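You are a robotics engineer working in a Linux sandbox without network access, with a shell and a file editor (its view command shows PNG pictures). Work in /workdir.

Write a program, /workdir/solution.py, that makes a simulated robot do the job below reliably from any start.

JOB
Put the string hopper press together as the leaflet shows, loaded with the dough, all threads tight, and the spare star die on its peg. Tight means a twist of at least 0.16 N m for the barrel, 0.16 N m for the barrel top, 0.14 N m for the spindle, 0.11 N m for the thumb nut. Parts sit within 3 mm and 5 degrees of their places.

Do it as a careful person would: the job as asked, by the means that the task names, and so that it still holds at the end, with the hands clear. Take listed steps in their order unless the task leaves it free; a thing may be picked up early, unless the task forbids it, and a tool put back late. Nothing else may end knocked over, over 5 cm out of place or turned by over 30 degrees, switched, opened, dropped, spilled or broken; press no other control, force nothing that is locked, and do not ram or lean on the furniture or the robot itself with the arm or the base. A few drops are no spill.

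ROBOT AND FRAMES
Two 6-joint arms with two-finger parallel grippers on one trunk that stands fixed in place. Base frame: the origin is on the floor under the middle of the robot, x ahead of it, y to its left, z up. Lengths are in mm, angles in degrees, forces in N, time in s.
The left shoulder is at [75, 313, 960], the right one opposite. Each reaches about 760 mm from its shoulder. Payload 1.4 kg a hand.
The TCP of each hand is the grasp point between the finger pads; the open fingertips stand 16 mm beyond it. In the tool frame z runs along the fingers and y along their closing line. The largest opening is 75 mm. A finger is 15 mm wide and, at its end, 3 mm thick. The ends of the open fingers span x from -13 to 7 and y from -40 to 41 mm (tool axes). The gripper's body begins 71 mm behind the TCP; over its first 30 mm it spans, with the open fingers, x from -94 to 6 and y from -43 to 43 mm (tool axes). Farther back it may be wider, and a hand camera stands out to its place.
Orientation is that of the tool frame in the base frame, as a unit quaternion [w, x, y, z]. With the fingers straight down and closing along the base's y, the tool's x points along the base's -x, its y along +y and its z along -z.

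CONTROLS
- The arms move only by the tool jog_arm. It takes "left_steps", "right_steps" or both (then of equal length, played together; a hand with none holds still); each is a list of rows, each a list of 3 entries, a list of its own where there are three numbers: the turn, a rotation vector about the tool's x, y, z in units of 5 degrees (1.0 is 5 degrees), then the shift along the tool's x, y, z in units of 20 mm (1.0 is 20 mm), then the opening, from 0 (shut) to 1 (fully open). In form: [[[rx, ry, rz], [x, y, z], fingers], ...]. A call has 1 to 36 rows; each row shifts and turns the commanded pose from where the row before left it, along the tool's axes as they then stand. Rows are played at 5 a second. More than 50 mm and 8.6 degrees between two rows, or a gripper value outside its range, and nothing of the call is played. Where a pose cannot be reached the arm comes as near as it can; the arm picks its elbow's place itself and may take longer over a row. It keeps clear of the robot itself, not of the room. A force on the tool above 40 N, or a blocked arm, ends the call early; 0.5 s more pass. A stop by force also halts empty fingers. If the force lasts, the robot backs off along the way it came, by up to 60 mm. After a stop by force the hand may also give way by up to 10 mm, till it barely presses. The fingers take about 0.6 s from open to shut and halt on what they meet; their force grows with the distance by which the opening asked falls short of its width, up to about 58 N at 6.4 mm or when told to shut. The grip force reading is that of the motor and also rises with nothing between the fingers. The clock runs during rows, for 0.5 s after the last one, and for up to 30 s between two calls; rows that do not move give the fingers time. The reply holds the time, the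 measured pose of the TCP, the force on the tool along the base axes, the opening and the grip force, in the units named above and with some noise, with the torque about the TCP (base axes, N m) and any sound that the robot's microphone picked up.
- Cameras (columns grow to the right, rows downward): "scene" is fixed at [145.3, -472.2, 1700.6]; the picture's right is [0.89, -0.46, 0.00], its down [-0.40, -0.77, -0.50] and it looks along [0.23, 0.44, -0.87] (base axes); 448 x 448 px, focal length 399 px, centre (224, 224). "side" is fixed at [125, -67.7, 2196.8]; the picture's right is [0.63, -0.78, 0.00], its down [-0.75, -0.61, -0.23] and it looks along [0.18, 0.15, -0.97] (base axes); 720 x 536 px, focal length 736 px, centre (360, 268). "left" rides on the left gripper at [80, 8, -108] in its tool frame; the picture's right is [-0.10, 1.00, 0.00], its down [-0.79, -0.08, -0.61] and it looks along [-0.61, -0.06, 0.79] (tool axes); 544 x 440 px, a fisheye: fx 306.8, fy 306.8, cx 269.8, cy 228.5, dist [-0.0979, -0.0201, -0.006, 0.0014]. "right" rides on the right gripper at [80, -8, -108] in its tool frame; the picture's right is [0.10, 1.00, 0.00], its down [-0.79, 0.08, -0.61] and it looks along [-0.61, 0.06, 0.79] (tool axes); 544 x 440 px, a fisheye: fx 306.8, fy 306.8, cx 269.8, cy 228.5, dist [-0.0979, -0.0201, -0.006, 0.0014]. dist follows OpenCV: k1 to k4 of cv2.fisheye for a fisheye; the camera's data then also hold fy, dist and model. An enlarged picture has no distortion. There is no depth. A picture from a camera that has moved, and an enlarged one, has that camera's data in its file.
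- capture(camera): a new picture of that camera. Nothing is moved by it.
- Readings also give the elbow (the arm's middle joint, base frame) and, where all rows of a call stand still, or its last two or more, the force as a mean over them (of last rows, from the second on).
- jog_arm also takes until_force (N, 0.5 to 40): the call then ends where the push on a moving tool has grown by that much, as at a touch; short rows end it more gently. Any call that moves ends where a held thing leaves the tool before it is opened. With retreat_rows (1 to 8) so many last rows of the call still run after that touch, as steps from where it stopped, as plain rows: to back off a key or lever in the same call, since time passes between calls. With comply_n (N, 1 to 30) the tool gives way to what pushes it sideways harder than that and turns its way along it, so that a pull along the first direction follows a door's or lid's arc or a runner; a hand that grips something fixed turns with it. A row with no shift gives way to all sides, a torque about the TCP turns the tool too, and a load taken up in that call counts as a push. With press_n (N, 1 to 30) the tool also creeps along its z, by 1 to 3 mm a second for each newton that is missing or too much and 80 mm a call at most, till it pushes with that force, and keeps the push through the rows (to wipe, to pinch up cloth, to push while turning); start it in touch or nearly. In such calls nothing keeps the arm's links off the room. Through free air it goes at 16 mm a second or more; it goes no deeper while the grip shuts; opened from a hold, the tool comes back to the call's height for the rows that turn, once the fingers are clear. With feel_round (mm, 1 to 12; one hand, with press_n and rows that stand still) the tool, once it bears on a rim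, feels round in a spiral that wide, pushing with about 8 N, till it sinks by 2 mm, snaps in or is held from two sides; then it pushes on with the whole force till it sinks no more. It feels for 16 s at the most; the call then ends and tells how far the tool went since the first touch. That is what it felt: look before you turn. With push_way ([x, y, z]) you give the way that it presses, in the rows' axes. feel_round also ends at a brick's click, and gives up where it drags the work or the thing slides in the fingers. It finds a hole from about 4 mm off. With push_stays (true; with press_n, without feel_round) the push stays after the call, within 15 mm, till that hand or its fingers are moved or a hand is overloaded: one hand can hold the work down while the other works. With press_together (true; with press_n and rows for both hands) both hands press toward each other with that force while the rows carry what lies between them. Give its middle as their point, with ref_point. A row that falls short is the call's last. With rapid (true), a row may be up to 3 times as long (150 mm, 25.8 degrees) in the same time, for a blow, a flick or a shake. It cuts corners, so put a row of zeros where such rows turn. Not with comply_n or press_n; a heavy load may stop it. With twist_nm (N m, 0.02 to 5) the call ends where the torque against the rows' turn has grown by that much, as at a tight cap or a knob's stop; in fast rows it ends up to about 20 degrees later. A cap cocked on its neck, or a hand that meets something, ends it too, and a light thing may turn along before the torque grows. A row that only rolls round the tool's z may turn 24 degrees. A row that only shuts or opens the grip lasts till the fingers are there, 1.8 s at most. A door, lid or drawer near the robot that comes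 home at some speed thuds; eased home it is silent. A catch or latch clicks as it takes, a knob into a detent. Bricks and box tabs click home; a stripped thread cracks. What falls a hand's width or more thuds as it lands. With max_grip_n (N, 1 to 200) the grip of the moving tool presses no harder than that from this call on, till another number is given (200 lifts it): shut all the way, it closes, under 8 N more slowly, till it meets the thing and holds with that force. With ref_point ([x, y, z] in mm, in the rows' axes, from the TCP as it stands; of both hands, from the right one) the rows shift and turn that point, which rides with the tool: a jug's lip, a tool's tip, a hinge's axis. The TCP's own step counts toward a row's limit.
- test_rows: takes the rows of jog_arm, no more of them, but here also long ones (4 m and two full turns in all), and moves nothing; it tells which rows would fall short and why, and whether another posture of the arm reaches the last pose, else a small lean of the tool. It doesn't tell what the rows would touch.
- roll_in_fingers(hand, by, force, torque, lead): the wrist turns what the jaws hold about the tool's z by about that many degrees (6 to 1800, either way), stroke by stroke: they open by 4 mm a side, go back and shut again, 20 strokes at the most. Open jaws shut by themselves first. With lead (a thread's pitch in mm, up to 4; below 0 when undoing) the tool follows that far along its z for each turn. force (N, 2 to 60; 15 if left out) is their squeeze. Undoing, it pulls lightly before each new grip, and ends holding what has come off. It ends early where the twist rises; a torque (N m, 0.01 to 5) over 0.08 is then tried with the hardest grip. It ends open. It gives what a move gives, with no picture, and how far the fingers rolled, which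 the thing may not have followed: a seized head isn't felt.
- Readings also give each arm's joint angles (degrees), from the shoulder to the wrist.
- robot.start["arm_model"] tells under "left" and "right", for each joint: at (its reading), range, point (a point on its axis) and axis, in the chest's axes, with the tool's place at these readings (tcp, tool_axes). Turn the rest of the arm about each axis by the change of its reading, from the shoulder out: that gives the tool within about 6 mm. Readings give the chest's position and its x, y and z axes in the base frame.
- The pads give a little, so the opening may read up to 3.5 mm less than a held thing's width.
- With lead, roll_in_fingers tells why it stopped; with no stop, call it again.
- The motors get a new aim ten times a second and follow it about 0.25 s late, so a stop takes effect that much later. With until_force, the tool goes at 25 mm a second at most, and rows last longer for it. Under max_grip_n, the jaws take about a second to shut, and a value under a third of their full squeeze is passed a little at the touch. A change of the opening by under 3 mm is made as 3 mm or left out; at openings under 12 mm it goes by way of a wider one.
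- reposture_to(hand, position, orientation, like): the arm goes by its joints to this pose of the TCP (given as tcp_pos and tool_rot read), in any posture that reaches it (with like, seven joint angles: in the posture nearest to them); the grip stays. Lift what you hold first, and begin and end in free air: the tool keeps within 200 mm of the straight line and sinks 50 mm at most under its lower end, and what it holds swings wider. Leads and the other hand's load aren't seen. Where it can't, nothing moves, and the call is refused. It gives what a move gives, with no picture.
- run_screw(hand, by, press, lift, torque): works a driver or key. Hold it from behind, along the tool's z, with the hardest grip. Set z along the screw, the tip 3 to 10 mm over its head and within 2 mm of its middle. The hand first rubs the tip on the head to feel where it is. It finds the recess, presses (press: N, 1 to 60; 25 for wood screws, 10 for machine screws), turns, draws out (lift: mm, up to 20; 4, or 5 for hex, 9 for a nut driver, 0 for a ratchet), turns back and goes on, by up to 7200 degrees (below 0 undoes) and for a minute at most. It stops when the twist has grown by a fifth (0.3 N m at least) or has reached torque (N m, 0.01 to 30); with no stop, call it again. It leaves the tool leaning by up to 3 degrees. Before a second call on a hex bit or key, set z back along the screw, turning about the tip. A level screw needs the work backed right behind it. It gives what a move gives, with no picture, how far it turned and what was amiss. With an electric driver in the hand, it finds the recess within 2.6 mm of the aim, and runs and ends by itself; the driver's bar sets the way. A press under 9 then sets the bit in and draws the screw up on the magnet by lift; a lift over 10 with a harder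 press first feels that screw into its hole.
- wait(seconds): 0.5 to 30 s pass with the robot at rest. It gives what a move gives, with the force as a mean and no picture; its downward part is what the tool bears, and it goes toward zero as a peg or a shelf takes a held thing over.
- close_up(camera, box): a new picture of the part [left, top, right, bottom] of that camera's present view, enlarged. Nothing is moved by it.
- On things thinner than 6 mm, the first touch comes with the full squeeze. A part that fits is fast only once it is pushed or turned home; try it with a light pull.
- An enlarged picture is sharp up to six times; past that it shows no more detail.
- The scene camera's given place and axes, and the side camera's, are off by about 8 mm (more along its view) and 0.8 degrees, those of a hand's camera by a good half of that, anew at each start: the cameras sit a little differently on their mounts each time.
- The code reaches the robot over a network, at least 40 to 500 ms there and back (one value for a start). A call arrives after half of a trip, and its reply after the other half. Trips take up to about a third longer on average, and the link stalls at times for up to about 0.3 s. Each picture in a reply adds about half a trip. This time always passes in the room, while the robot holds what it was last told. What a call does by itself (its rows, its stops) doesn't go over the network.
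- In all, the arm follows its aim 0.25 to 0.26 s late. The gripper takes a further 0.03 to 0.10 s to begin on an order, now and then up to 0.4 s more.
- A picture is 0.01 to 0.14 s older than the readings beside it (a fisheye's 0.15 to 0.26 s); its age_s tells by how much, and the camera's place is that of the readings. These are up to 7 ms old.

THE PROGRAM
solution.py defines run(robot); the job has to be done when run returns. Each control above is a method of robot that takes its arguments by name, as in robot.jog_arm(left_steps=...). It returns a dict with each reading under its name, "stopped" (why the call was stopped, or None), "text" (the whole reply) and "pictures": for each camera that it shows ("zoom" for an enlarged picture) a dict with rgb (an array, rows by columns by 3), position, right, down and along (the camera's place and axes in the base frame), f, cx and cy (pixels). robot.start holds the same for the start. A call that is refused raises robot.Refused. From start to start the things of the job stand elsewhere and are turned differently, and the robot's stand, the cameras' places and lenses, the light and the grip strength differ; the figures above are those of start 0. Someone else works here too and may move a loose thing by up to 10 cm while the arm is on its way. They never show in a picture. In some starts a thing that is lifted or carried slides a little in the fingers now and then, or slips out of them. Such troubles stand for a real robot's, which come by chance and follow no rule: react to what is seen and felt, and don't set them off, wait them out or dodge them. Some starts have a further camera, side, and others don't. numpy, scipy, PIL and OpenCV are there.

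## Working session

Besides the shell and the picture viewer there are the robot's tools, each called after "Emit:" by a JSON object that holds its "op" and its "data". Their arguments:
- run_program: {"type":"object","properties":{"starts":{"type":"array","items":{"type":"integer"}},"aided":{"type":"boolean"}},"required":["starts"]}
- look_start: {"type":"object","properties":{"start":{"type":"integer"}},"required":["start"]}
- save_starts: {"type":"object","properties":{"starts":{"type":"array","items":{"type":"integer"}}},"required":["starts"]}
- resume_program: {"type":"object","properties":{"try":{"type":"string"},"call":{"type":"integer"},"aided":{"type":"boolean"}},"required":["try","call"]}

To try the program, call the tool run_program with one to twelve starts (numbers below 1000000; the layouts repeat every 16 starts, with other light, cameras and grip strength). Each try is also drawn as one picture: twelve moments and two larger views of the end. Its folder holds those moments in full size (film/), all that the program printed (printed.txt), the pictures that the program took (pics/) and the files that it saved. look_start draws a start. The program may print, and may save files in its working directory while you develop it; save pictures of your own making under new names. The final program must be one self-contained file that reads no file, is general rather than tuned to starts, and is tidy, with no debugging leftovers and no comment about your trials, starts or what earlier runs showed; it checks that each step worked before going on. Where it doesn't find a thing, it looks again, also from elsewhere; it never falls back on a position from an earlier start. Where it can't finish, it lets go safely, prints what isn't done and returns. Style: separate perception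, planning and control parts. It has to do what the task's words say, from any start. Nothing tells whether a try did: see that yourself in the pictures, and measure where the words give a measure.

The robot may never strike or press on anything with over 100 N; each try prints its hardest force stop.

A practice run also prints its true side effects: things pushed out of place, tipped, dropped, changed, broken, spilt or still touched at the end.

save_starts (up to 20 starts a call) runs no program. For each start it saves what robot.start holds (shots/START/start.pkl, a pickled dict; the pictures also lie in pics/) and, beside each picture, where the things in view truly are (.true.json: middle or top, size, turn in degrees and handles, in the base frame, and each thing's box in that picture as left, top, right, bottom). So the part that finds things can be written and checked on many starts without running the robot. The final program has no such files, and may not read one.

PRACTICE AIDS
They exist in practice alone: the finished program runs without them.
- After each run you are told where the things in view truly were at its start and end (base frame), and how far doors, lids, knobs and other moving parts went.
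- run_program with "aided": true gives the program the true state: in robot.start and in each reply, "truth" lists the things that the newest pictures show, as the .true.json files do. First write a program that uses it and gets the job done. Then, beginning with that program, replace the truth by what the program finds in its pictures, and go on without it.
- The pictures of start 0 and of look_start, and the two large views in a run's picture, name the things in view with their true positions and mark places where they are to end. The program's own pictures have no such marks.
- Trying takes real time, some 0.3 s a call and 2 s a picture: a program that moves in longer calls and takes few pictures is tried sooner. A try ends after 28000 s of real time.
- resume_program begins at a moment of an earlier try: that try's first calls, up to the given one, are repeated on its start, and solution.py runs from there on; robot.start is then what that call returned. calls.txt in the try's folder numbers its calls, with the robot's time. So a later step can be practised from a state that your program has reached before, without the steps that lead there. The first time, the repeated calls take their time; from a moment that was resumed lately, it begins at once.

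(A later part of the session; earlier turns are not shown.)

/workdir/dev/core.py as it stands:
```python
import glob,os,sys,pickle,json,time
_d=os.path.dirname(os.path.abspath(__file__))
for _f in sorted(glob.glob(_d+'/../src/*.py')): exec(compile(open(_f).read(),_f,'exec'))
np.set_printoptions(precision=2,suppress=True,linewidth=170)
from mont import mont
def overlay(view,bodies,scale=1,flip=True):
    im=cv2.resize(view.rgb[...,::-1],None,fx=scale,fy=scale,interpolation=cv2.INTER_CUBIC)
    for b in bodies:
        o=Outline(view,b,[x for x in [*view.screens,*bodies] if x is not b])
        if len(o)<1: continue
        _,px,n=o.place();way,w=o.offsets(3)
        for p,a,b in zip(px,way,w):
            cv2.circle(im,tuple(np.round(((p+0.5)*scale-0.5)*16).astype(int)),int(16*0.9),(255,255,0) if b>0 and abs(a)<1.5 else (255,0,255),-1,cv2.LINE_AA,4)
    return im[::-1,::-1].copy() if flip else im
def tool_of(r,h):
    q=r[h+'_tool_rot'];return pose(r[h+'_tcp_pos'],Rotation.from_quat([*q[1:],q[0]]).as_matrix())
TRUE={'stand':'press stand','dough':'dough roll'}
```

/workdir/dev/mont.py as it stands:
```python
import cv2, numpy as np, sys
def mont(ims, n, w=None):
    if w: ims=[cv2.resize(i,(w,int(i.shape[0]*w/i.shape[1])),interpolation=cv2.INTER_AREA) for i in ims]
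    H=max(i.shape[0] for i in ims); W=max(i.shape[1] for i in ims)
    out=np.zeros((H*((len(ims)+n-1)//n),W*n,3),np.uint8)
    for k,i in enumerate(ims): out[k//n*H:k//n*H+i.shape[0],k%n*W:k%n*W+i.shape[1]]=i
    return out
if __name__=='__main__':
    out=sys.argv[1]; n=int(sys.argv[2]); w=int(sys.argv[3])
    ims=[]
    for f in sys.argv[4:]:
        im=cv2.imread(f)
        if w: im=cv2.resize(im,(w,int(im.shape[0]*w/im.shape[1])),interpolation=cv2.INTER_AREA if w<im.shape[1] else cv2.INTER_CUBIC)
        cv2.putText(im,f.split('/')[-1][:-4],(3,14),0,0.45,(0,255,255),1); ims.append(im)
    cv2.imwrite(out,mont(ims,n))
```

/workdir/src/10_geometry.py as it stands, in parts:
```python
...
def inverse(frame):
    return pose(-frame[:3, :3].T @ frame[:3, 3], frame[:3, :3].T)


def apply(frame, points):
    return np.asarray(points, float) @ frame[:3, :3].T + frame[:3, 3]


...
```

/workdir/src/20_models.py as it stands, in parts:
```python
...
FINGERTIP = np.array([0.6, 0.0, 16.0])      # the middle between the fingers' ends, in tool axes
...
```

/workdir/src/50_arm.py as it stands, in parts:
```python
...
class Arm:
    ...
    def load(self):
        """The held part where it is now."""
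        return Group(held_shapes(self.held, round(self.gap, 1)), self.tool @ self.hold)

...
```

View /tmp/m.png

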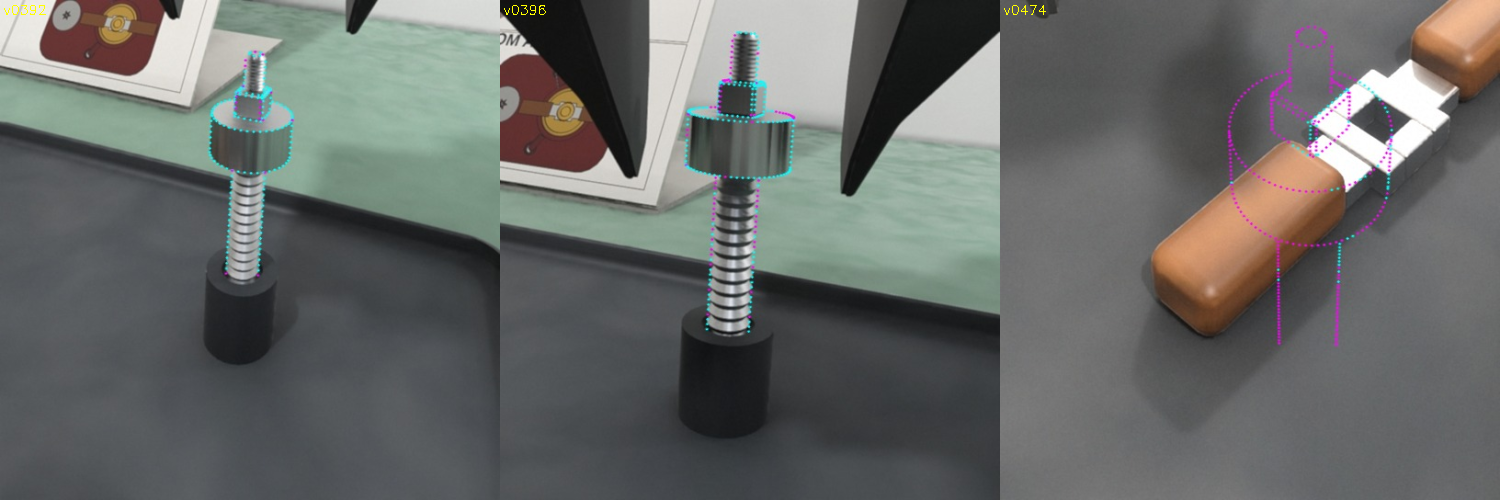

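```bash
cd /workdir/runs/054_start42; awk -F'[][]' '$2>=289 && $2<=336' dev.log | grep -v "TEXT reposture" | cut -c1-190 | tail -32; cat ../../dev/t7.py ../../dev/looks.py
```

```text
[313] l relax<travel t477 tip [439.7 149.4 970.2] lag [ 0.08  0.03 -0.01  0.05  0.11  0.02] mv [-0.08 -0.03  0.01 -0.05 -0.11 -0.02] gap 10.1 0.0 f [-1.   0.4 -0.7] m [0.0, 0.02, 0.0]
[314] l follow<travel t480 tip [485.5 291.4 963.1] lag [-0.24 -1.02  0.43 -0.58 -0.46 -0.4 ] mv [-20.25  -0.81   2.89  -5.71 -11.07 -52.75] gap 10.1 0.0 f [ 1.7 -0.6 -0.5] m [0.04, 0.03, 0.0
[315] CLAIMS piston 0.72(20) spindle 0.59(28) thumb nut 0.59(24) barrel top 0.72(14) cross handle 0.77(24)
[316] l relax<travel t482 tip [486.4 291.3 962.6] lag [-0.03 -0.02 -0.08  0.23 -0.06 -0.08] mv [ 0.03  0.02  0.08 -0.23  0.06  0.08] gap 10.1 0.0 f [-0.8 -0.5 -1.3] m [0.02, 0.0, -0.03]
[317] l follow<travel t484 tip [378.2 216.7 971.4] lag [ 0.29 -0.9   0.76 -0.15  0.41  0.34] mv [ 14.28 -13.48  17.54   4.12   6.93  26.49] gap 10.1 0.1 f [ 5.6 -0.6  1.8] m [-0.02, 0.07, -0
[318] CLAIMS piston 0.72(20) barrel top 0.72(14) spindle 0.59(28) cross handle 0.77(24) thumb nut 0.59(24)
[319] l relax<travel t486 tip [378.3 216.8 971.1] lag [ 0.12 -0.08  0.02 -0.01  0.22  0.06] mv [-0.12  0.08 -0.02  0.01 -0.22 -0.06] gap 10.1 0.2 f [ 0.2  0.  -0.5] m [-0.02, -0.03, 0.04]
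[320] l follow<travel t488 tip [389.4  22.7 969.8] lag [ 0.19  1.24 -1.52  0.69  0.07  0.03] mv [ 25.05  20.97 -31.51   4.9   -0.54   1.  ] gap 10.1 0.0 f [-8.5  7.  -5.1] m [-0.06, -0.08, 0
[321] CLAIMS spindle 0.59(28) piston 0.72(20) barrel top 0.78(15) cross handle 0.77(24) thumb nut 0.59(24)
[322] l relax<travel t490 tip [389.9  22.3 969.8] lag [-0.02  0.04 -0.08  0.2  -0.06 -0.07] mv [ 0.02 -0.04  0.08 -0.2   0.06  0.07] gap 10.1 0.1 f [0. 1. 0.] m [-0.01, -0.02, 0.01]
[323] l follow<travel t494 tip [302.3 414.5 949.6] lag [ 0.04 -0.47  0.54 -0.73  0.41  0.42] mv [-65.15 -40.18  57.93 -17.56   1.6    2.1 ] gap 10.1 0.0 f [2.9 1.1 1.6] m [0.0, 0.05, -0.01]
[324] r relax<travel t494 tip [ 306.7 -413.   948.8] lag [ 0.08  0.15 -0.2   0.05  0.02 -0.02] mv [-0.08 -0.15  0.2  -0.05 -0.02  0.02] gap 66.9 0.0 f [-2.   0.6 -0.8] m [-0.03, -0.01, -0.03
[325] r follow<travel t498 tip [ 458.7 -339.   971.4] lag [ 0.21  1.49 -1.67  0.89 -0.19 -0.43] mv [ 18.69  36.25 -53.25  21.27  -0.57  -0.74] gap 66.9 0.2 f [-5.1  0.1 -2.1] m [-0.02, -0.05
[326] CLAIMS piston 0.88(18) barrel top 0.78(15) spindle 0.46(24) cross handle 0.74(21) thumb nut 0.84(20)
[327] r relax<travel t499 tip [ 458.9 -339.4  971.5] lag [ 0.02 -0.03  0.1  -0.03 -0.1  -0.03] mv [-0.02  0.03 -0.1   0.03  0.1   0.03] gap 66.9 0.0 f [-2.6  0.1 -0.6] m [0.01, 0.0, -0.01]
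[328] r follow<travel t502 tip [ 459.7 -270.3  967.9] lag [ 0.15 -0.8   0.67 -0.07  0.35  0.6 ] mv [ 8.21 -0.    0.78  0.12  2.18 23.5 ] gap 66.9 0.0 f [ 6.  -0.1  1.5] m [0.04, -0.02, 0.05]
[329] CLAIMS piston 0.25(407) dough 0.85(197) barrel top 0.78(15) spindle 0.56(25) cross handle 0.75(21) thumb nut 0.60(21)
[329] WATCH locate dough  off [-1. -1.] z 82 yaw 39 tilt 0 stand [383. -56.] -123 
[330] r relax<travel t504 tip [ 459.7 -270.3  967.6] lag [ 0.04  0.07 -0.21  0.14  0.08 -0.09] mv [-0.04 -0.07  0.21 -0.14 -0.08  0.09] gap 63.8 0.1 f [ 1.3 -0.5  0.6] m [-0.03, 0.02, 0.01]
[331] r follow<travel t507 tip [ 382.7 -254.1  792.8] lag [ 0.26 -0.87  0.14  0.05 -0.16 -0.59] mv [  5.41 -13.33  62.17 -54.51  -2.28 -22.9 ] gap 63.8 0.1 f [ 5.5  0.7 -1.1] m [-0.04, 0.02,
[332] fit fit_in_depth sup 0.29 d [-1.82 -2.38  4.95  0.01 -0.02  0.  ] sd [0.23 0.14 0.5  0.38 0.31 0.01]
[332] fit fit_in_depth sup 0.29 d [-1.86 -2.42  5.03  0.   -0.01 -0.  ] sd [0.22 0.14 0.5  0.37 0.33 0.01]
[332] fit fit_in_depth sup 0.29 d [-1.83 -2.38  4.97  0.01 -0.03  0.  ] sd [0.23 0.14 0.51 0.37 0.28 0.01]
[332] fit fit_in_depth sup 0.31 d [-2.24 -2.43  5.84  0.01 -0.01 -0.  ] sd [0.23 0.13 0.54 0.33 0.31 0.01]
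[332] fit fit_in_depth sup 0.23 d [-0.21 -2.25  1.46  0.03 -0.03 -0.  ] sd [0.33 0.17 0.75 0.34 0.32 0.01]
[332] TROUBLE take dough the dough is not where it was ([382.0, -57.0, 829.0], [802.0, 856.0], -84.0, 0)
[332] TROUBLE fit dough the dough is not where it was ([382.0, -57.0, 829.0], [802.0, 856.0], -84.0, 0)
[333] r relax<step_back t509 tip [ 382.6 -254.5  792.4] lag [ 0.04 -0.06 -0.01  0.01 -0.05  0.01] mv [-0.04  0.06  0.01 -0.01  0.05 -0.01] gap 63.8 0.1 f [ 0.7 -0.4 -0.2] m [0.0, 0.02, 0.01]
[334] r set_gap<step_back t510 tip [ 382.5 -255.   792.6] lag [ 0.11  0.   -0.06  0.03 -0.07 -0.  ] mv [-0.07 -0.06  0.05 -0.02  0.02  0.01] gap 73.9 0.1 f [-0.  -0.3 -0.1] m [-0.03, 0.02, 0
[335] r follow<slide t512 tip [ 376.6 -255.4  821.1] lag [-0.1  -0.87 -0.68  0.5  -0.03 -0.03] mv [ 0.05 -4.47 -1.24  5.92  0.02 -0.02] gap 73.9 0.0 f [ 0.1 -0.6 -3.4] m [0.02, -0.08, 0.02]
[335] WATCH step_back None  None 
[336] r relax<travel t513 tip [ 376.7 -255.1  820.6] lag [-0.02 -0.09 -0.01  0.09  0.04 -0.01] mv [ 0.02  0.09  0.01 -0.09 -0.04  0.01] gap 73.9 0.0 f [-1.3 -0.1  0.4] m [0.03, -0.05, -0.01]
from looks import *
for run in sys.argv[1:]:
    R=looks(run);st=None
    w=World(Reckoner({}))
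    for n,r in R.items():
        if r['f']>320 or n==0 or 'file' not in r or r['fitted']: continue
        v=view_of(r);w.reckoner.stand=r['stand'];t0=time.time()
        w.find_parts(v)
        T=lambda k:r['truth'].get(TRUE.get(k.name,k.name))
        print(n,r['side'][0],len(w.sightings),*['%s %.2f(%d)'%(k.name.split()[-1][:4],w.trust[k],norm(f[:2,3]-T(k)['centre'][:2]) if T(k) else -1) for k,f in w.loose.items()],'%.0fs'%(time.time()-t0))
from core import *
from scipy.spatial import cKDTree
KINDS={k.name:k for k in (STAND,*PARTS)}
def looks(run,first=False):
    run=sorted(glob.glob('/workdir/runs/%s*'%run))[0];f=open(run+'/looks.pkl','rb');R={}
    while True:
        try: r=pickle.load(f)
        except EOFError: break
        if not(first and r['n'] in R): R[r['n']]=r
    J=[(p,json.load(open(p))) for p in sorted(glob.glob(run+'/pics/*.json')) if 'true' not in p]
    for r in R.values():
        for p,j in J:
            if np.allclose(j['position'],r['position'],atol=.01) and abs(j['f']-r['f'])<.01 and abs(j['cx']-.5-r['centre'][0])<.01: r['file']=p
    return R
def view_of(r):
    j=json.load(open(r['file']));j['rgb']=cv2.imread(r['file'][:-4]+'png')[...,::-1].copy()
    v=View(j,r['pose'].copy());v.screens=[Group(hand_shapes(r['gap']),r['tool'])];return v
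def press_of(r,skip=()):
    return Group([*STAND.shapes,*[Group(KINDS[k].shapes,x) for k,x in r['fitted'].items() if k not in skip]],r['stand'])
def shapefit(make,params,free,items,reaches=(6,4,3,2,2,2),sig=1.5):
    """items: [view, pose, spread(6), obstacles]; make(params,i)->shapes"""
    p0=dict(params);n=len(free);priors=[it[1].copy() for it in items]
    for reach in reaches:
        N=n+6*len(items);H=np.zeros((N,N));g=np.zeros(N);sup=[]
        for i,k in enumerate(free):H[i,i]+=sig**-2;g[i]+=(p0[k]-params[k])/sig**2
        for vi,(v,P,spread,obst) in enumerate(items):
            body=Group(make(params,vi),P);o=Outline(v,body,[*v.screens,*obst]);sup.append(o.support(1.2))
            pts,px,nr=o.place();way,w=o.offsets(reach)
            grad=np.stack([((v.project(pts+0.05*a)-px)*nr).sum(1) for a in np.eye(3)],1)/0.05
            J=np.zeros((len(pts),N));s=slice(n+6*vi,n+6*vi+6);J[:,s]=np.c_[grad,np.radians(np.cross(pts-body.position,grad))]
            step=max(5/v.scale(body.position),0.5)
            for i,k in enumerate(free):
                Q=dict(params);Q[k]+=1e-4;B=Group(make(Q,vi),P).edges(v.eye,step)[0];d,j=cKDTree(B).query(pts)
                J[:,i]=((B[j]-pts)/1e-4*(d<1e-2)[:,None]*grad).sum(1)
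            wt=w/(1+(3*way/reach)**2)**2/1.2**2
            H+=J.T@(J*wt[:,None]);g+=J.T@(way*wt)
            W=np.diag(1/np.square(np.array(spread,float)));H[s,s]+=W;g[s]+=W@difference(priors[vi],P)
        d=np.linalg.solve(H,g);C=np.linalg.inv(H)
        for i,k in enumerate(free):params[k]+=d[i]
        for vi,it in enumerate(items):it[1]=nudged(it[1],d[n+6*vi:n+6*vi+6])
    print(' '.join(f'{k}={params[k]:.2f}({C[i,i]**.5:.2f})' for i,k in enumerate(free)),'\n  support',np.array(sup))
    ims=[overlay(v,[Group(make(params,i),P),*obst]) for i,(v,P,_,obst) in enumerate(items)]
    cv2.imwrite('/tmp/m.jpg',np.hstack([cv2.resize(im,(544,544)) if im.shape[0]!=544 else im for im in ims[:3]]))
```

```bash
cd /workdir/runs/054_start42; awk -F'[][]' '$2>=291 && $2<=306' dev.log | grep -v "TEXT reposture" | cut -c1-190; cd ../054_start24;  awk -F'[][]' '$2>=340 && $2<=354' dev.log | grep -v "TEXT reposture" | cut -c1-190
```

```text
[291] fit fit_hold sup 0.76 d [-0.36  0.03  0.47  0.14 -0.22  0.05] sd [0.1  0.16 0.17 0.2  0.15 1.36]
[291] fit fit_hold sup 0.78 d [-0.39  0.11  0.64 -0.03 -0.31  0.18] sd [0.1  0.17 0.19 0.21 0.16 1.45]
[291] fit fit_hold sup 0.76 d [-0.35  0.02  7.48  0.09 -0.25  0.17] sd [0.1  0.16 0.17 0.2  0.15 1.44]
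[291] fit fit_hold sup 0.87 d [-0.59  0.59 -5.51 -0.53 -0.6  -0.22] sd [0.11 0.21 0.29 0.24 0.17 1.54]
[291] fit fit_hold sup 0.73 d [ 0.17 -0.42 -0.63  0.14  0.12  0.22] sd [0.1  0.18 0.2  0.25 0.17 1.48]
[291] fit fix_hand sup 0.93 d [-1.27  1.65  0.31 -0.01 -0.1  -0.13] sd [0.11 0.13 0.24 0.06 0.06 0.08]
[291] WATCH bring dough  off [-2. -2.] z 163 yaw 40 tilt 1 stand [383. -56.] -123 -49.11772432151361
[292] l follow<slide t448 tip [376.2 -65.7 913.3] lag [-0.26 -0.55  0.46 -0.7   0.39 -0.27] mv [-0.14 -0.06  2.08 -1.65 -0.04 -0.24] gap 38.4 1.5 f [ 3.3 -4.7  0.8] m [-0.02, 0.04, 0.06]
[293] l settle<line_up t449 tip [377.  -67.3 913. ] lag [-0.11 -0.04 -0.05 -0.29  0.53 -0.06] mv [ 0.11  0.04  0.06 -0.45  0.18  0.06] gap 38.4 0.6 f [ 3.  -3.9  1.7] m [0.01, 0.05, -0.01]
[294] l relax<settle t450 tip [376.  -67.7 912.6] lag [-0.14 -0.03 -0.03 -0.04 -0.03 -0.07] mv [0.14 0.03 0.03 0.04 0.03 0.07] gap 38.4 0.9 f [-4.7  4.8 -2. ] m [-0.06, -0.02, -0.01]
[295] l settle<line_up t451 tip [377.4 -66.3 912.9] lag [ 0.02  0.05 -0.02 -0.01  0.47  0.  ] mv [-0.02 -0.05  0.02  0.01  0.59 -0.  ] gap 38.4 1.1 f [ 1.8 -2.1  0.3] m [-0.02, 0.05, -0.02]
[296] l settle<line_up t452 tip [377.4 -66.3 912.9] lag [ 0.02  0.04 -0.03 -0.    0.44  0.  ] mv [-0.    0.01  0.   -0.   -0.    0.  ] gap 38.4 1.3 f [ 1.7 -2.9 -0.1] m [0.01, 0.0, -0.02]
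[297] l settle<line_up t453 tip [377.6 -66.1 912.9] lag [ 0.05  0.05 -0.03 -0.    0.59  0.01] mv [-0.03 -0.    0.    0.    0.01 -0.01] gap 38.4 1.0 f [ 1.  -1.1  0.3] m [0.0, 0.06, -0.07]
[298] l relax<settle t454 tip [377.  -66.6 912.9] lag [-0.09  0.01  0.   -0.01 -0.   -0.03] mv [ 0.09 -0.01 -0.    0.01  0.    0.03] gap 38.4 1.3 f [ 2.2 -2.2  0. ] m [-0.01, 0.02, -0.02]
[299] fit fit_hold sup 0.67 d [-0.05  0.07  0.48 -1.05 -0.52 -0.13] sd [0.07 0.14 0.13 0.21 0.15 1.21]
[299] fit fit_hold sup 0.68 d [-0.1   0.18  0.62 -1.08 -0.55 -0.55] sd [0.08 0.15 0.15 0.21 0.15 1.31]
[299] fit fit_hold sup 0.46 d [-0.55  1.5  -1.03 -0.08 -0.23  0.18] sd [0.19 0.27 0.26 0.42 0.29 1.59]
[299] fit fit_hold sup 0.66 d [-0.53  1.2  -5.1  -0.59 -0.44  0.15] sd [0.07 0.11 0.2  0.16 0.11 1.31]
[299] fit fit_hold sup 0.64 d [-3.75  3.96  0.27  2.38  3.9   0.9 ] sd [0.07 0.12 0.12 0.16 0.12 1.24]
[299] fit fit_hold sup 0.47 d [-5.25  6.95 -3.68  6.52  5.57  0.44] sd [0.19 0.26 0.24 0.41 0.29 1.59]
[299] fit fit_hold sup 0.63 d [-3.04  3.14 -6.62  2.37  3.9   0.92] sd [0.07 0.12 0.12 0.16 0.12 1.25]
[299] fit fit_hold sup 0.49 d [ 2.02 -1.71  2.   -0.95 -1.37 -0.25] sd [0.14 0.16 0.26 0.28 0.28 1.57]
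[299] fit fit_hold sup 0.57 d [ 0.87 -0.34  3.47 -0.22 -0.64 -0.37] sd [0.12 0.12 0.26 0.22 0.23 1.43]
[299] fit fit_hold sup 0.48 d [ 0.04  0.14 -2.75 -1.56 -0.7   0.05] sd [0.15 0.15 0.24 0.28 0.28 1.6 ]
[299] fit fit_hold sup 0.37 d [-3.38  5.6  -4.26  3.66  1.74  0.6 ] sd [0.2  0.19 0.26 0.35 0.37 1.57]
[299] fit fit_hold sup 0.34 d [-2.57  5.1  -1.25  2.95  0.94  0.47] sd [0.26 0.23 0.37 0.41 0.4  1.57]
[299] fit fit_hold sup 0.64 d [-6.12  7.47 -6.44  8.07  7.75  1.2 ] sd [0.12 0.13 0.14 0.24 0.21 1.29]
[299] fit fit_hold sup 0.55 d [ 0.44  0.45 -0.23 -0.14 -0.66 -0.65] sd [0.11 0.13 0.12 0.4  0.39 1.28]
[299] fit fit_hold sup 0.50 d [ 1.79 -2.42  5.26 -1.48  0.11  0.48] sd [0.11 0.12 0.15 0.41 0.38 1.39]
[299] fit fit_hold sup 0.50 d [-1.53  3.24 -4.78 -1.31 -0.48  0.52] sd [0.1  0.11 0.17 0.38 0.37 1.31]
[299] fit fix_hand sup 0.92 d [-1.07 -0.55 -0.02 -0.06 -0.04 -0.02] sd [0.09 0.12 0.17 0.05 0.04 0.09]
[300] l sink<enter t458 tip [377.3 -65.4 903.9] lag [ 0.01  0.78  0.15 -0.19  0.04 -0.  ] mv [-0.01  1.26 -0.16  0.16 -0.04  0.  ] gap 38.4 0.7 f [-1.8  2.5  0.3] m [-0.01, 0.03, -0.05]
[301] fit fit_hold sup 0.78 d [-0.38  1.11  0.57 -0.24 -0.35 -1.3 ] sd [0.11 0.15 0.08 0.18 0.15 1.2 ]
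[301] fit fit_hold sup 0.77 d [-0.38  1.1   0.58 -0.28 -0.37 -1.34] sd [0.11 0.15 0.08 0.19 0.16 1.26]
[301] fit fit_hold sup 0.46 d [-0.32  1.2  -0.54 -0.59 -0.67  0.08] sd [0.2  0.31 0.24 0.44 0.29 1.56]
[301] fit fit_hold sup 0.77 d [-0.38  1.1  -6.41 -0.29 -0.38 -1.3 ] sd [0.11 0.15 0.08 0.19 0.16 1.26]
[301] fit fit_hold sup 0.62 d [-1.71  3.14  0.52  2.17  1.18  0.4 ] sd [0.14 0.14 0.11 0.17 0.15 1.15]
[301] fit fit_hold sup 0.44 d [-5.07  6.7  -3.5   6.09  5.18  0.35] sd [0.21 0.32 0.2  0.48 0.32 1.56]
[301] fit fit_hold sup 0.67 d [-3.21  4.34 -5.94  3.7   3.2   0.21] sd [0.12 0.15 0.1  0.28 0.22 1.14]
[301] fit fit_hold sup 0.54 d [ 1.79 -1.68  0.1  -4.05 -3.2  -0.15] sd [0.32 0.34 0.15 0.46 0.43 1.51]
[301] fit fit_hold sup 0.79 d [ 4.31 -4.29  6.65 -6.91 -5.99 -1.58] sd [0.11 0.15 0.08 0.17 0.14 1.2 ]
[301] fit fit_hold sup 0.49 d [-0.45  0.55 -0.87 -0.    0.99 -0.34] sd [0.1  0.1  0.23 0.27 0.29 1.47]
[301] fit fit_hold sup 0.37 d [-3.55  5.7  -4.37  3.88  1.89  0.31] sd [0.17 0.16 0.22 0.36 0.31 1.46]
[301] fit fit_hold sup 0.32 d [-2.36  4.82 -2.95  2.85  0.87  0.19] sd [0.24 0.23 0.32 0.47 0.37 1.58]
[301] fit fit_hold sup 0.49 d [-2.91  4.59 -5.77  3.77  2.36 -0.11] sd [0.13 0.12 0.15 0.28 0.29 1.37]
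[301] fit fit_hold sup 0.48 d [ 0.76 -1.35  2.85 -2.62 -0.87  0.24] sd [0.12 0.13 0.13 0.36 0.39 1.43]
[301] fit fit_hold sup 0.49 d [ 0.3   0.18 -3.68 -1.8  -1.89 -0.33] sd [0.11 0.11 0.18 0.33 0.36 1.37]
[301] fit fit_hold sup 0.45 d [ 0.87 -0.95  0.06 -1.34 -1.3  -0.49] sd [0.11 0.12 0.23 0.41 0.45 1.44]
[301] fit fix_hand sup 0.90 d [-0.29  0.11 -0.05  0.    0.02  0.02] sd [0.09 0.11 0.15 0.04 0.04 0.08]
[302] TEXT jog_arm stopped in row 10 (left hand): the held thing left the tool; the commanded pose is now the measured one ['stopped in row 10 (left hand): the held thing left the tool; the 
[302] l follow<slide t462 tip [377.9 -65.1 871.4] lag [-0.04 -0.28  0.81 -0.86 -0.35  0.04] mv [-0.22 -0.07  7.64 -8.18 -0.5  -0.03] gap 26.9 0.0 f [ 2.3 -2.6  1.4] m [0.07, 0.01, 0.03]
[303] l send<follow t462 tip [377.8 -65.5 871.8] lag [-0.01  0.04  0.01  0.02  0.08 -0.01] mv [ 0.01 -0.04 -0.01 -0.02 -0.07  0.01] gap 16.0 0.1 f [ 3.4 -3.5  1.1] m [0.12, 0.04, 0.04]
[303] TROUBLE put_in dough a move was stopped: stopped in row 10 (left hand): the held thing left the tool; the commanded pose is now the measured one ([382.0, -57.0, 829.0], [802.0, 856.0],
[303] TROUBLE place dough a move was stopped: stopped in row 10 (left hand): the held thing left the tool; the commanded pose is now the measured one ([382.0, -57.0, 829.0], [802.0, 856.0], 
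[303] TROUBLE fit dough a move was stopped: stopped in row 10 (left hand): the held thing left the tool; the commanded pose is now the measured one ([382.0, -57.0, 829.0], [802.0, 856.0], -8
[304] l relax<step_back t463 tip [377.1 -66.2 871.5] lag [-0.14 -0.08  0.07 -0.04 -0.1  -0.04] mv [ 0.14  0.08 -0.07  0.04  0.1   0.04] gap 0.0 0.1 f [-7.3  6.9 -3. ] m [-0.1, 0.0, -0.09]
[305] l set_gap<step_back t465 tip [377.3 -66.1 871.7] lag [-0.11 -0.3  -0.13 -0.18 -0.08 -0.03] mv [-0.04 -0.04  0.04 -0.04 -0.02 -0.01] gap 10.1 0.0 f [ 0.2 -0.1  0.2] m [-0.01, 0.01, -0.0
[306] l follow<slide t467 tip [369.6 -57.4 894.7] lag [ 0.01 -0.88 -1.33  0.87  0.04  0.  ] mv [-0.04 -3.01 -0.43  3.97 -0.05 -0.03] gap 10.1 0.1 f [ 0.5 -0.4 -3.1] m [-0.05, -0.01, -0.01]
[306] WATCH step_back dough  off [-1. -1.] z 82 yaw 39 tilt 0 stand [383. -56.] -123 
[340] l settle<line_up t600 tip [439.8  49.4 917.6] lag [ 0.07  0.85 -0.11  0.12 -0.34 -0.04] mv [ 0.02  0.15 -0.02 -0.06 -0.15  0.07] gap 38.2 1.9 f [-1.9  1.6  0.2] m [0.01, 0.05, -0.01]
[341] l relax<settle t602 tip [439.5  49.9 918.5] lag [-0.05  0.11  0.04 -0.18 -0.15  0.05] mv [ 0.05 -0.11 -0.04  0.18  0.15 -0.05] gap 38.2 1.4 f [ 6.  -4.2  1.4] m [0.02, 0.11, -0.08]
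[342] l settle<line_up t603 tip [439.8  49.9 918.3] lag [ 0.05 -0.04  0.   -0.37 -0.33 -0.04] mv [-0.05  0.04 -0.   -0.07 -0.05  0.04] gap 38.2 1.5 f [0.4 0.  0.3] m [0.04, 0.0, 0.01]
[343] l settle<line_up t604 tip [439.   49.  918.1] lag [ 0.04 -0.03 -0.06  0.   -0.17  0.01] mv [ 0.01 -0.01  0.06 -0.   -0.39 -0.05] gap 38.2 1.2 f [ 3.  -2.4  1.4] m [0.06, 0.03, 0.04]
[344] l settle<line_up t606 tip [441.5  48.4 918. ] lag [ 0.11 -0.02 -0.2   0.21  0.41 -0.03] mv [-0.08 -0.01  0.14 -0.64  0.1   0.04] gap 38.2 0.9 f [ 2.9 -3.   0.3] m [0.0, 0.05, 0.02]
[345] l settle<line_up t607 tip [439.1  49.3 917.2] lag [ 0.05 -0.08 -0.17  0.16  0.01 -0.01] mv [ 0.07  0.06 -0.03  0.58 -0.01 -0.02] gap 38.2 1.3 f [-2.8  1.4 -2.4] m [-0.03, -0.05, 0.0]
[346] l settle<line_up t608 tip [441.3  48.9 917.7] lag [ 0.15 -0.06 -0.17  0.04  0.38 -0.01] mv [-0.1  -0.01  0.01 -0.47  0.04  0.  ] gap 38.2 1.1 f [-2.5  1.2 -1.5] m [0.01, -0.01, 0.02]
[347] l settle<line_up t609 tip [440.   48.7 917.6] lag [ 0.07 -0.02 -0.22  0.45 -0.28 -0.01] mv [ 0.07 -0.05  0.05  0.19 -0.1  -0.01] gap 38.2 1.7 f [-0.6  1.1 -1.1] m [0.02, -0.03, 0.02]
[348] l settle<line_up t610 tip [439.3  49.6 917.3] lag [ 0.02 -0.08 -0.13  0.09  0.14 -0.01] mv [ 0.05  0.06 -0.09  0.33  0.28  0.  ] gap 38.2 0.8 f [-3.9  2.2 -3.4] m [-0.04, -0.01, 0.01]
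[349] l settle<line_up t612 tip [440.2  49.5 917.6] lag [ 0.07 -0.06 -0.13 -0.25 -0.    0.01] mv [-0.05 -0.02  0.   -0.19  0.   -0.02] gap 38.2 1.5 f [-0.6  0.4 -1.7] m [0.01, 0.02, -0.03]
[350] l relax<settle t613 tip [440.   49.2 917.3] lag [-0.04  0.07 -0.2   0.2   0.01 -0.02] mv [ 0.04 -0.07  0.2  -0.2  -0.01  0.02] gap 38.2 0.9 f [ 5.2 -3.4  0.6] m [0.06, 0.07, -0.04]
[351] fit fit_hold sup 0.64 d [-1.57  0.88  1.64 -0.24 -0.17  0.49] sd [0.15 0.15 0.11 0.14 0.17 1.21]
[351] fit fit_hold sup 0.69 d [-1.91  1.28  1.78  0.07 -0.02  0.42] sd [0.16 0.15 0.11 0.14 0.18 1.31]
[351] fit fit_hold sup 0.43 d [-2.62  2.08 -3.42  0.92  0.71  0.07] sd [0.24 0.18 0.28 0.33 0.41 1.74]
[351] fit fit_hold sup 0.64 d [-1.49  0.8  -5.26 -0.36 -0.37  0.  ] sd [0.15 0.16 0.12 0.15 0.18 1.33]
[351] fit fit_hold sup 0.41 d [-5.64  2.98  0.28  0.77  3.59  0.01] sd [0.17 0.18 0.24 0.24 0.26 1.59]
[351] fit fit_hold sup 0.40 d [-8.37  5.73 -3.3   5.01  7.24 -0.09] sd [0.27 0.21 0.37 0.38 0.45 1.74]
[351] fit fit_hold sup 0.55 d [-4.78  2.46 -4.83  0.55  3.39  0.11] sd [0.12 0.13 0.15 0.17 0.18 1.46]
[351] fit fit_hold sup 0.49 d [-3.1   1.61 -1.83  0.35  0.93 -0.14] sd [0.14 0.1  0.25 0.29 0.24 1.47]
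[351] fit fit_hold sup 0.49 d [ 1.24 -0.82  0.48 -1.83 -2.64 -0.15] sd [0.15 0.11 0.27 0.23 0.2  1.6 ]
[351] fit fit_hold sup 0.53 d [ 0.07 -0.05 -2.35 -0.91 -1.    0.04] sd [0.2  0.1  0.28 0.28 0.31 1.43]
[351] fit fit_hold sup 0.57 d [-10.74   6.46   0.87   5.67  10.48  -0.13] sd [0.12 0.14 0.16 0.19 0.19 1.48]
[351] fit fit_hold sup 0.30 d [-6.26  0.63 -2.97 -1.17  4.65 -0.59] sd [0.22 0.25 0.37 0.49 0.47 1.74]
[351] fit fit_hold sup 0.55 d [-9.07  5.2  -5.92  5.36 10.82  0.03] sd [0.12 0.13 0.15 0.18 0.18 1.48]
[351] fit fit_hold sup 0.40 d [-2.95  1.66 -4.93 -0.69 -1.17 -0.19] sd [0.12 0.12 0.23 0.41 0.35 1.46]
[351] fit fit_hold sup 0.46 d [-0.45 -0.92 -1.5  -0.89  1.14  0.76] sd [0.13 0.13 0.26 0.51 0.32 1.48]
[351] fit fit_hold sup 0.44 d [ 0.32 -0.75 -0.44 -2.19 -2.36  0.03] sd [0.18 0.11 0.26 0.45 0.36 1.5 ]
[351] fit fix_hand sup 0.90 d [ 1.03 -0.17  0.21 -0.22 -0.25  0.09] sd [0.14 0.1  0.2  0.04 0.05 0.09]
[352] l sink<enter t618 tip [438.7  49.7 906.1] lag [ 0.04  1.   -0.2   0.1   0.08 -0.  ] mv [-0.04  1.32  0.2  -0.13 -0.08  0.  ] gap 38.2 1.2 f [-1.3  0.8  1.1] m [0.08, 0.03, -0.03]
[353] fit fit_hold sup 0.77 d [-2.35  1.74  1.75  0.6   0.43 -0.12] sd [0.14 0.11 0.09 0.11 0.18 1.11]
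[353] fit fit_hold sup 0.77 d [-2.37  1.77  1.78  0.6   0.44 -0.07] sd [0.14 0.1  0.09 0.11 0.18 1.16]
[353] fit fit_hold sup 0.44 d [-2.83  2.19  2.13  1.22  1.    0.  ] sd [0.24 0.18 0.31 0.3  0.38 1.74]
[353] fit fit_hold sup 0.77 d [-2.37  1.77 -5.21  0.6   0.43 -0.03] sd [0.14 0.1  0.09 0.11 0.18 1.15]
[353] fit fit_hold sup 0.43 d [-8.16  5.66 -4.87  5.97  8.28 -0.2 ] sd [0.23 0.17 0.27 0.28 0.36 1.72]
[353] fit fit_hold sup 0.40 d [-9.29  6.43 -3.39  5.93  8.29 -0.21] sd [0.32 0.25 0.22 0.42 0.52 1.75]
[353] fit fit_hold sup 0.55 d [-5.63  3.32 -4.49  1.13  3.96 -0.06] sd [0.13 0.13 0.13 0.13 0.14 1.38]
[353] fit fit_hold sup 0.78 d [ 2.97 -1.74  0.87 -4.26 -6.99 -0.  ] sd [0.14 0.1  0.09 0.11 0.17 1.16]
[353] fit fit_hold sup 0.48 d [ 2.53 -1.4   4.4  -1.74 -3.29  0.1 ] sd [0.26 0.18 0.28 0.3  0.4  1.56]
[353] fit fit_hold sup 0.48 d [-0.4   0.12 -1.34 -0.96 -0.9  -0.26] sd [0.15 0.07 0.24 0.28 0.25 1.38]
[353] fit fit_hold sup 0.24 d [-5.41  4.92 -5.55  3.04  2.9   0.16] sd [0.32 0.15 0.35 0.38 0.48 1.67]
[353] fit fit_hold sup 0.20 d [-8.06  2.62 -2.18 -0.46  3.63 -0.17] sd [0.22 0.26 0.37 0.38 0.46 1.56]
[353] fit fit_hold sup 0.45 d [-5.6   4.72 -4.99  4.98  5.54 -0.18] sd [0.16 0.09 0.16 0.23 0.26 1.22]
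[353] fit fit_hold sup 0.45 d [ 0.71 -1.04  0.27 -1.6  -1.86  0.28] sd [0.14 0.12 0.13 0.46 0.36 1.3 ]
[353] fit fit_hold sup 0.46 d [ 3.19 -2.64  3.   -3.91 -5.33  0.06] sd [0.14 0.09 0.24 0.33 0.25 1.39]
[353] fit fit_hold sup 0.45 d [-1.89  0.53 -5.39 -1.22 -0.92  0.03] sd [0.13 0.11 0.17 0.47 0.36 1.36]
[353] fit fix_hand sup 0.87 d [-0.21  0.17 -0.41  0.05  0.09 -0.  ] sd [0.16 0.1  0.17 0.03 0.05 0.09]
[354] l follow<slide t623 tip [439.5  51.1 870.6] lag [ 0.07 -0.7   0.37 -0.2  -0.27  0.03] mv [ -0.17  -0.25   8.9  -10.34  -0.01   0.01] gap 32.3 4.9 f [ 4.  -2.9 -0.2] m [-0.01, -0.06, 0.
```

```bash
cd /workdir/dev; cat > /tmp/q.py <<'E'
from core import *
import glob
for run in ('054_start24','054_start42','054_start27','054_start20'):
  for f in sorted(glob.glob('/workdir/runs/%s/cp*dough*'%run)):
    d=pickle.load(open(f,'rb'));a=[v for h,(v,held) in d['arms'].items() if h=='left'][0]
    print(f[-34:],'table %.1f'%d['rk'][2][2,3],'tip in hold',apply(inverse(a['hold']),FINGERTIP).round(1),apply(inverse(a['first_hold']),FINGERTIP).round(1))
E
cp /tmp/q.py q.py; python3 q.py; grep "WATCH.*dough" ../runs/054_start2[047]/dev.log ../runs/051*/dev.log| cut -c1-140 | grep "take\|bring\|put_in"
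```

```text
/054_start24/cp0334_take_dough.pkl table 720.6 tip in hold [ 1.3  0.  41.5] [ 1.3  0.  41.5]
054_start24/cp0359_place_dough.pkl table 720.8 tip in hold [ 3.8  0.  39.9] [ 1.3  0.  41.5]
s/054_start24/cp0360_fit_dough.pkl table 720.8 tip in hold [ 3.8  0.  39.9] [ 1.3  0.  41.5]
/054_start42/cp0288_take_dough.pkl table 720.3 tip in hold [ 0.2  0.  40.4] [ 0.2  0.  40.4]
/054_start27/cp0241_take_dough.pkl table 721.3 tip in hold [-0.1 -0.  42.1] [-0.1 -0.  42.1]
054_start27/cp0256_place_dough.pkl table 721.3 tip in hold [ 1.   0.1 40.6] [-0.1 -0.  42.1]
s/054_start27/cp0257_fit_dough.pkl table 721.3 tip in hold [ 1.   0.1 40.6] [-0.1 -0.  42.1]
/054_start20/cp0232_take_dough.pkl table 720.8 tip in hold [-0.6 -0.  41.7] [-0.6 -0.  41.7]
054_start20/cp0251_place_dough.pkl table 720.8 tip in hold [ 2.8 -0.2 39.2] [ 2.6 -0.3 39.2]
s/054_start20/cp0252_fit_dough.pkl table 720.7 tip in hold [ 2.8 -0.2 39.2] [ 2.6 -0.3 39.2]
../runs/054_start20/dev.log:[232] WATCH take dough  off [ 69. 266.] z 20 yaw -145 tilt 0 stand [361. 143.] 38 
../runs/054_start20/dev.log:[235] WATCH bring dough  off [-2.  4.] z 163 yaw 172 tilt 1 stand [361. 143.] 38 -29.94451273502619
../runs/054_start20/dev.log:[249] WATCH put_in dough  off [ 1. -0.] z 110 yaw 172 tilt 1 stand [361. 143.] 38 
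../runs/054_start24/dev.log:[334] WATCH take dough  off [178. 353.] z 14 yaw -122 tilt 1 stand [429.  36.] 9 
../runs/054_start24/dev.log:[337] WATCH bring dough  off [-3.  3.] z 163 yaw -168 tilt 1 stand [429.  36.] 9 -33.4450206921929
../runs/054_start24/dev.log:[357] WATCH put_in dough  off [-1. -2.] z 108 yaw -169 tilt 1 stand [429.  36.] 9 
../runs/054_start27/dev.log:[241] WATCH take dough  off [113. 358.] z 19 yaw 72 tilt 1 stand [424. 130.] 22 
../runs/054_start27/dev.log:[244] WATCH bring dough  off [-0.  3.] z 167 yaw 27 tilt 0 stand [424. 130.] 22 -26.319834833002748
../runs/054_start27/dev.log:[254] WATCH put_in dough  off [ 1. -0.] z 113 yaw 27 tilt 2 stand [424. 130.] 22 
../runs/051_start22/dev.log:[513] WATCH take dough  off [167. 305.] z 16 yaw 140 tilt 1 stand [391. 108.] 104 
../runs/051_start22/dev.log:[516] WATCH bring dough  off [-3.  3.] z 158 yaw 100 tilt 1 stand [391. 108.] 104 -28.746178820840353
../runs/051_start22/dev.log:[540] WATCH put_in dough  off [ 0. -0.] z 113 yaw 100 tilt 1 stand [391. 108.] 104 
../runs/051_start25/dev.log:[393] WATCH take dough  off [168. 354.] z 19 yaw 144 tilt 0 stand [327.  98.] -101 
../runs/051_start25/dev.log:[396] WATCH bring dough  off [-0.  4.] z 163 yaw 89 tilt 1 stand [327.  98.] -101 -36.18418637505244
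../runs/051_start25/dev.log:[413] WATCH put_in dough  off [-1.  2.] z 114 yaw 89 tilt 1 stand [327.  98.] -101 
```

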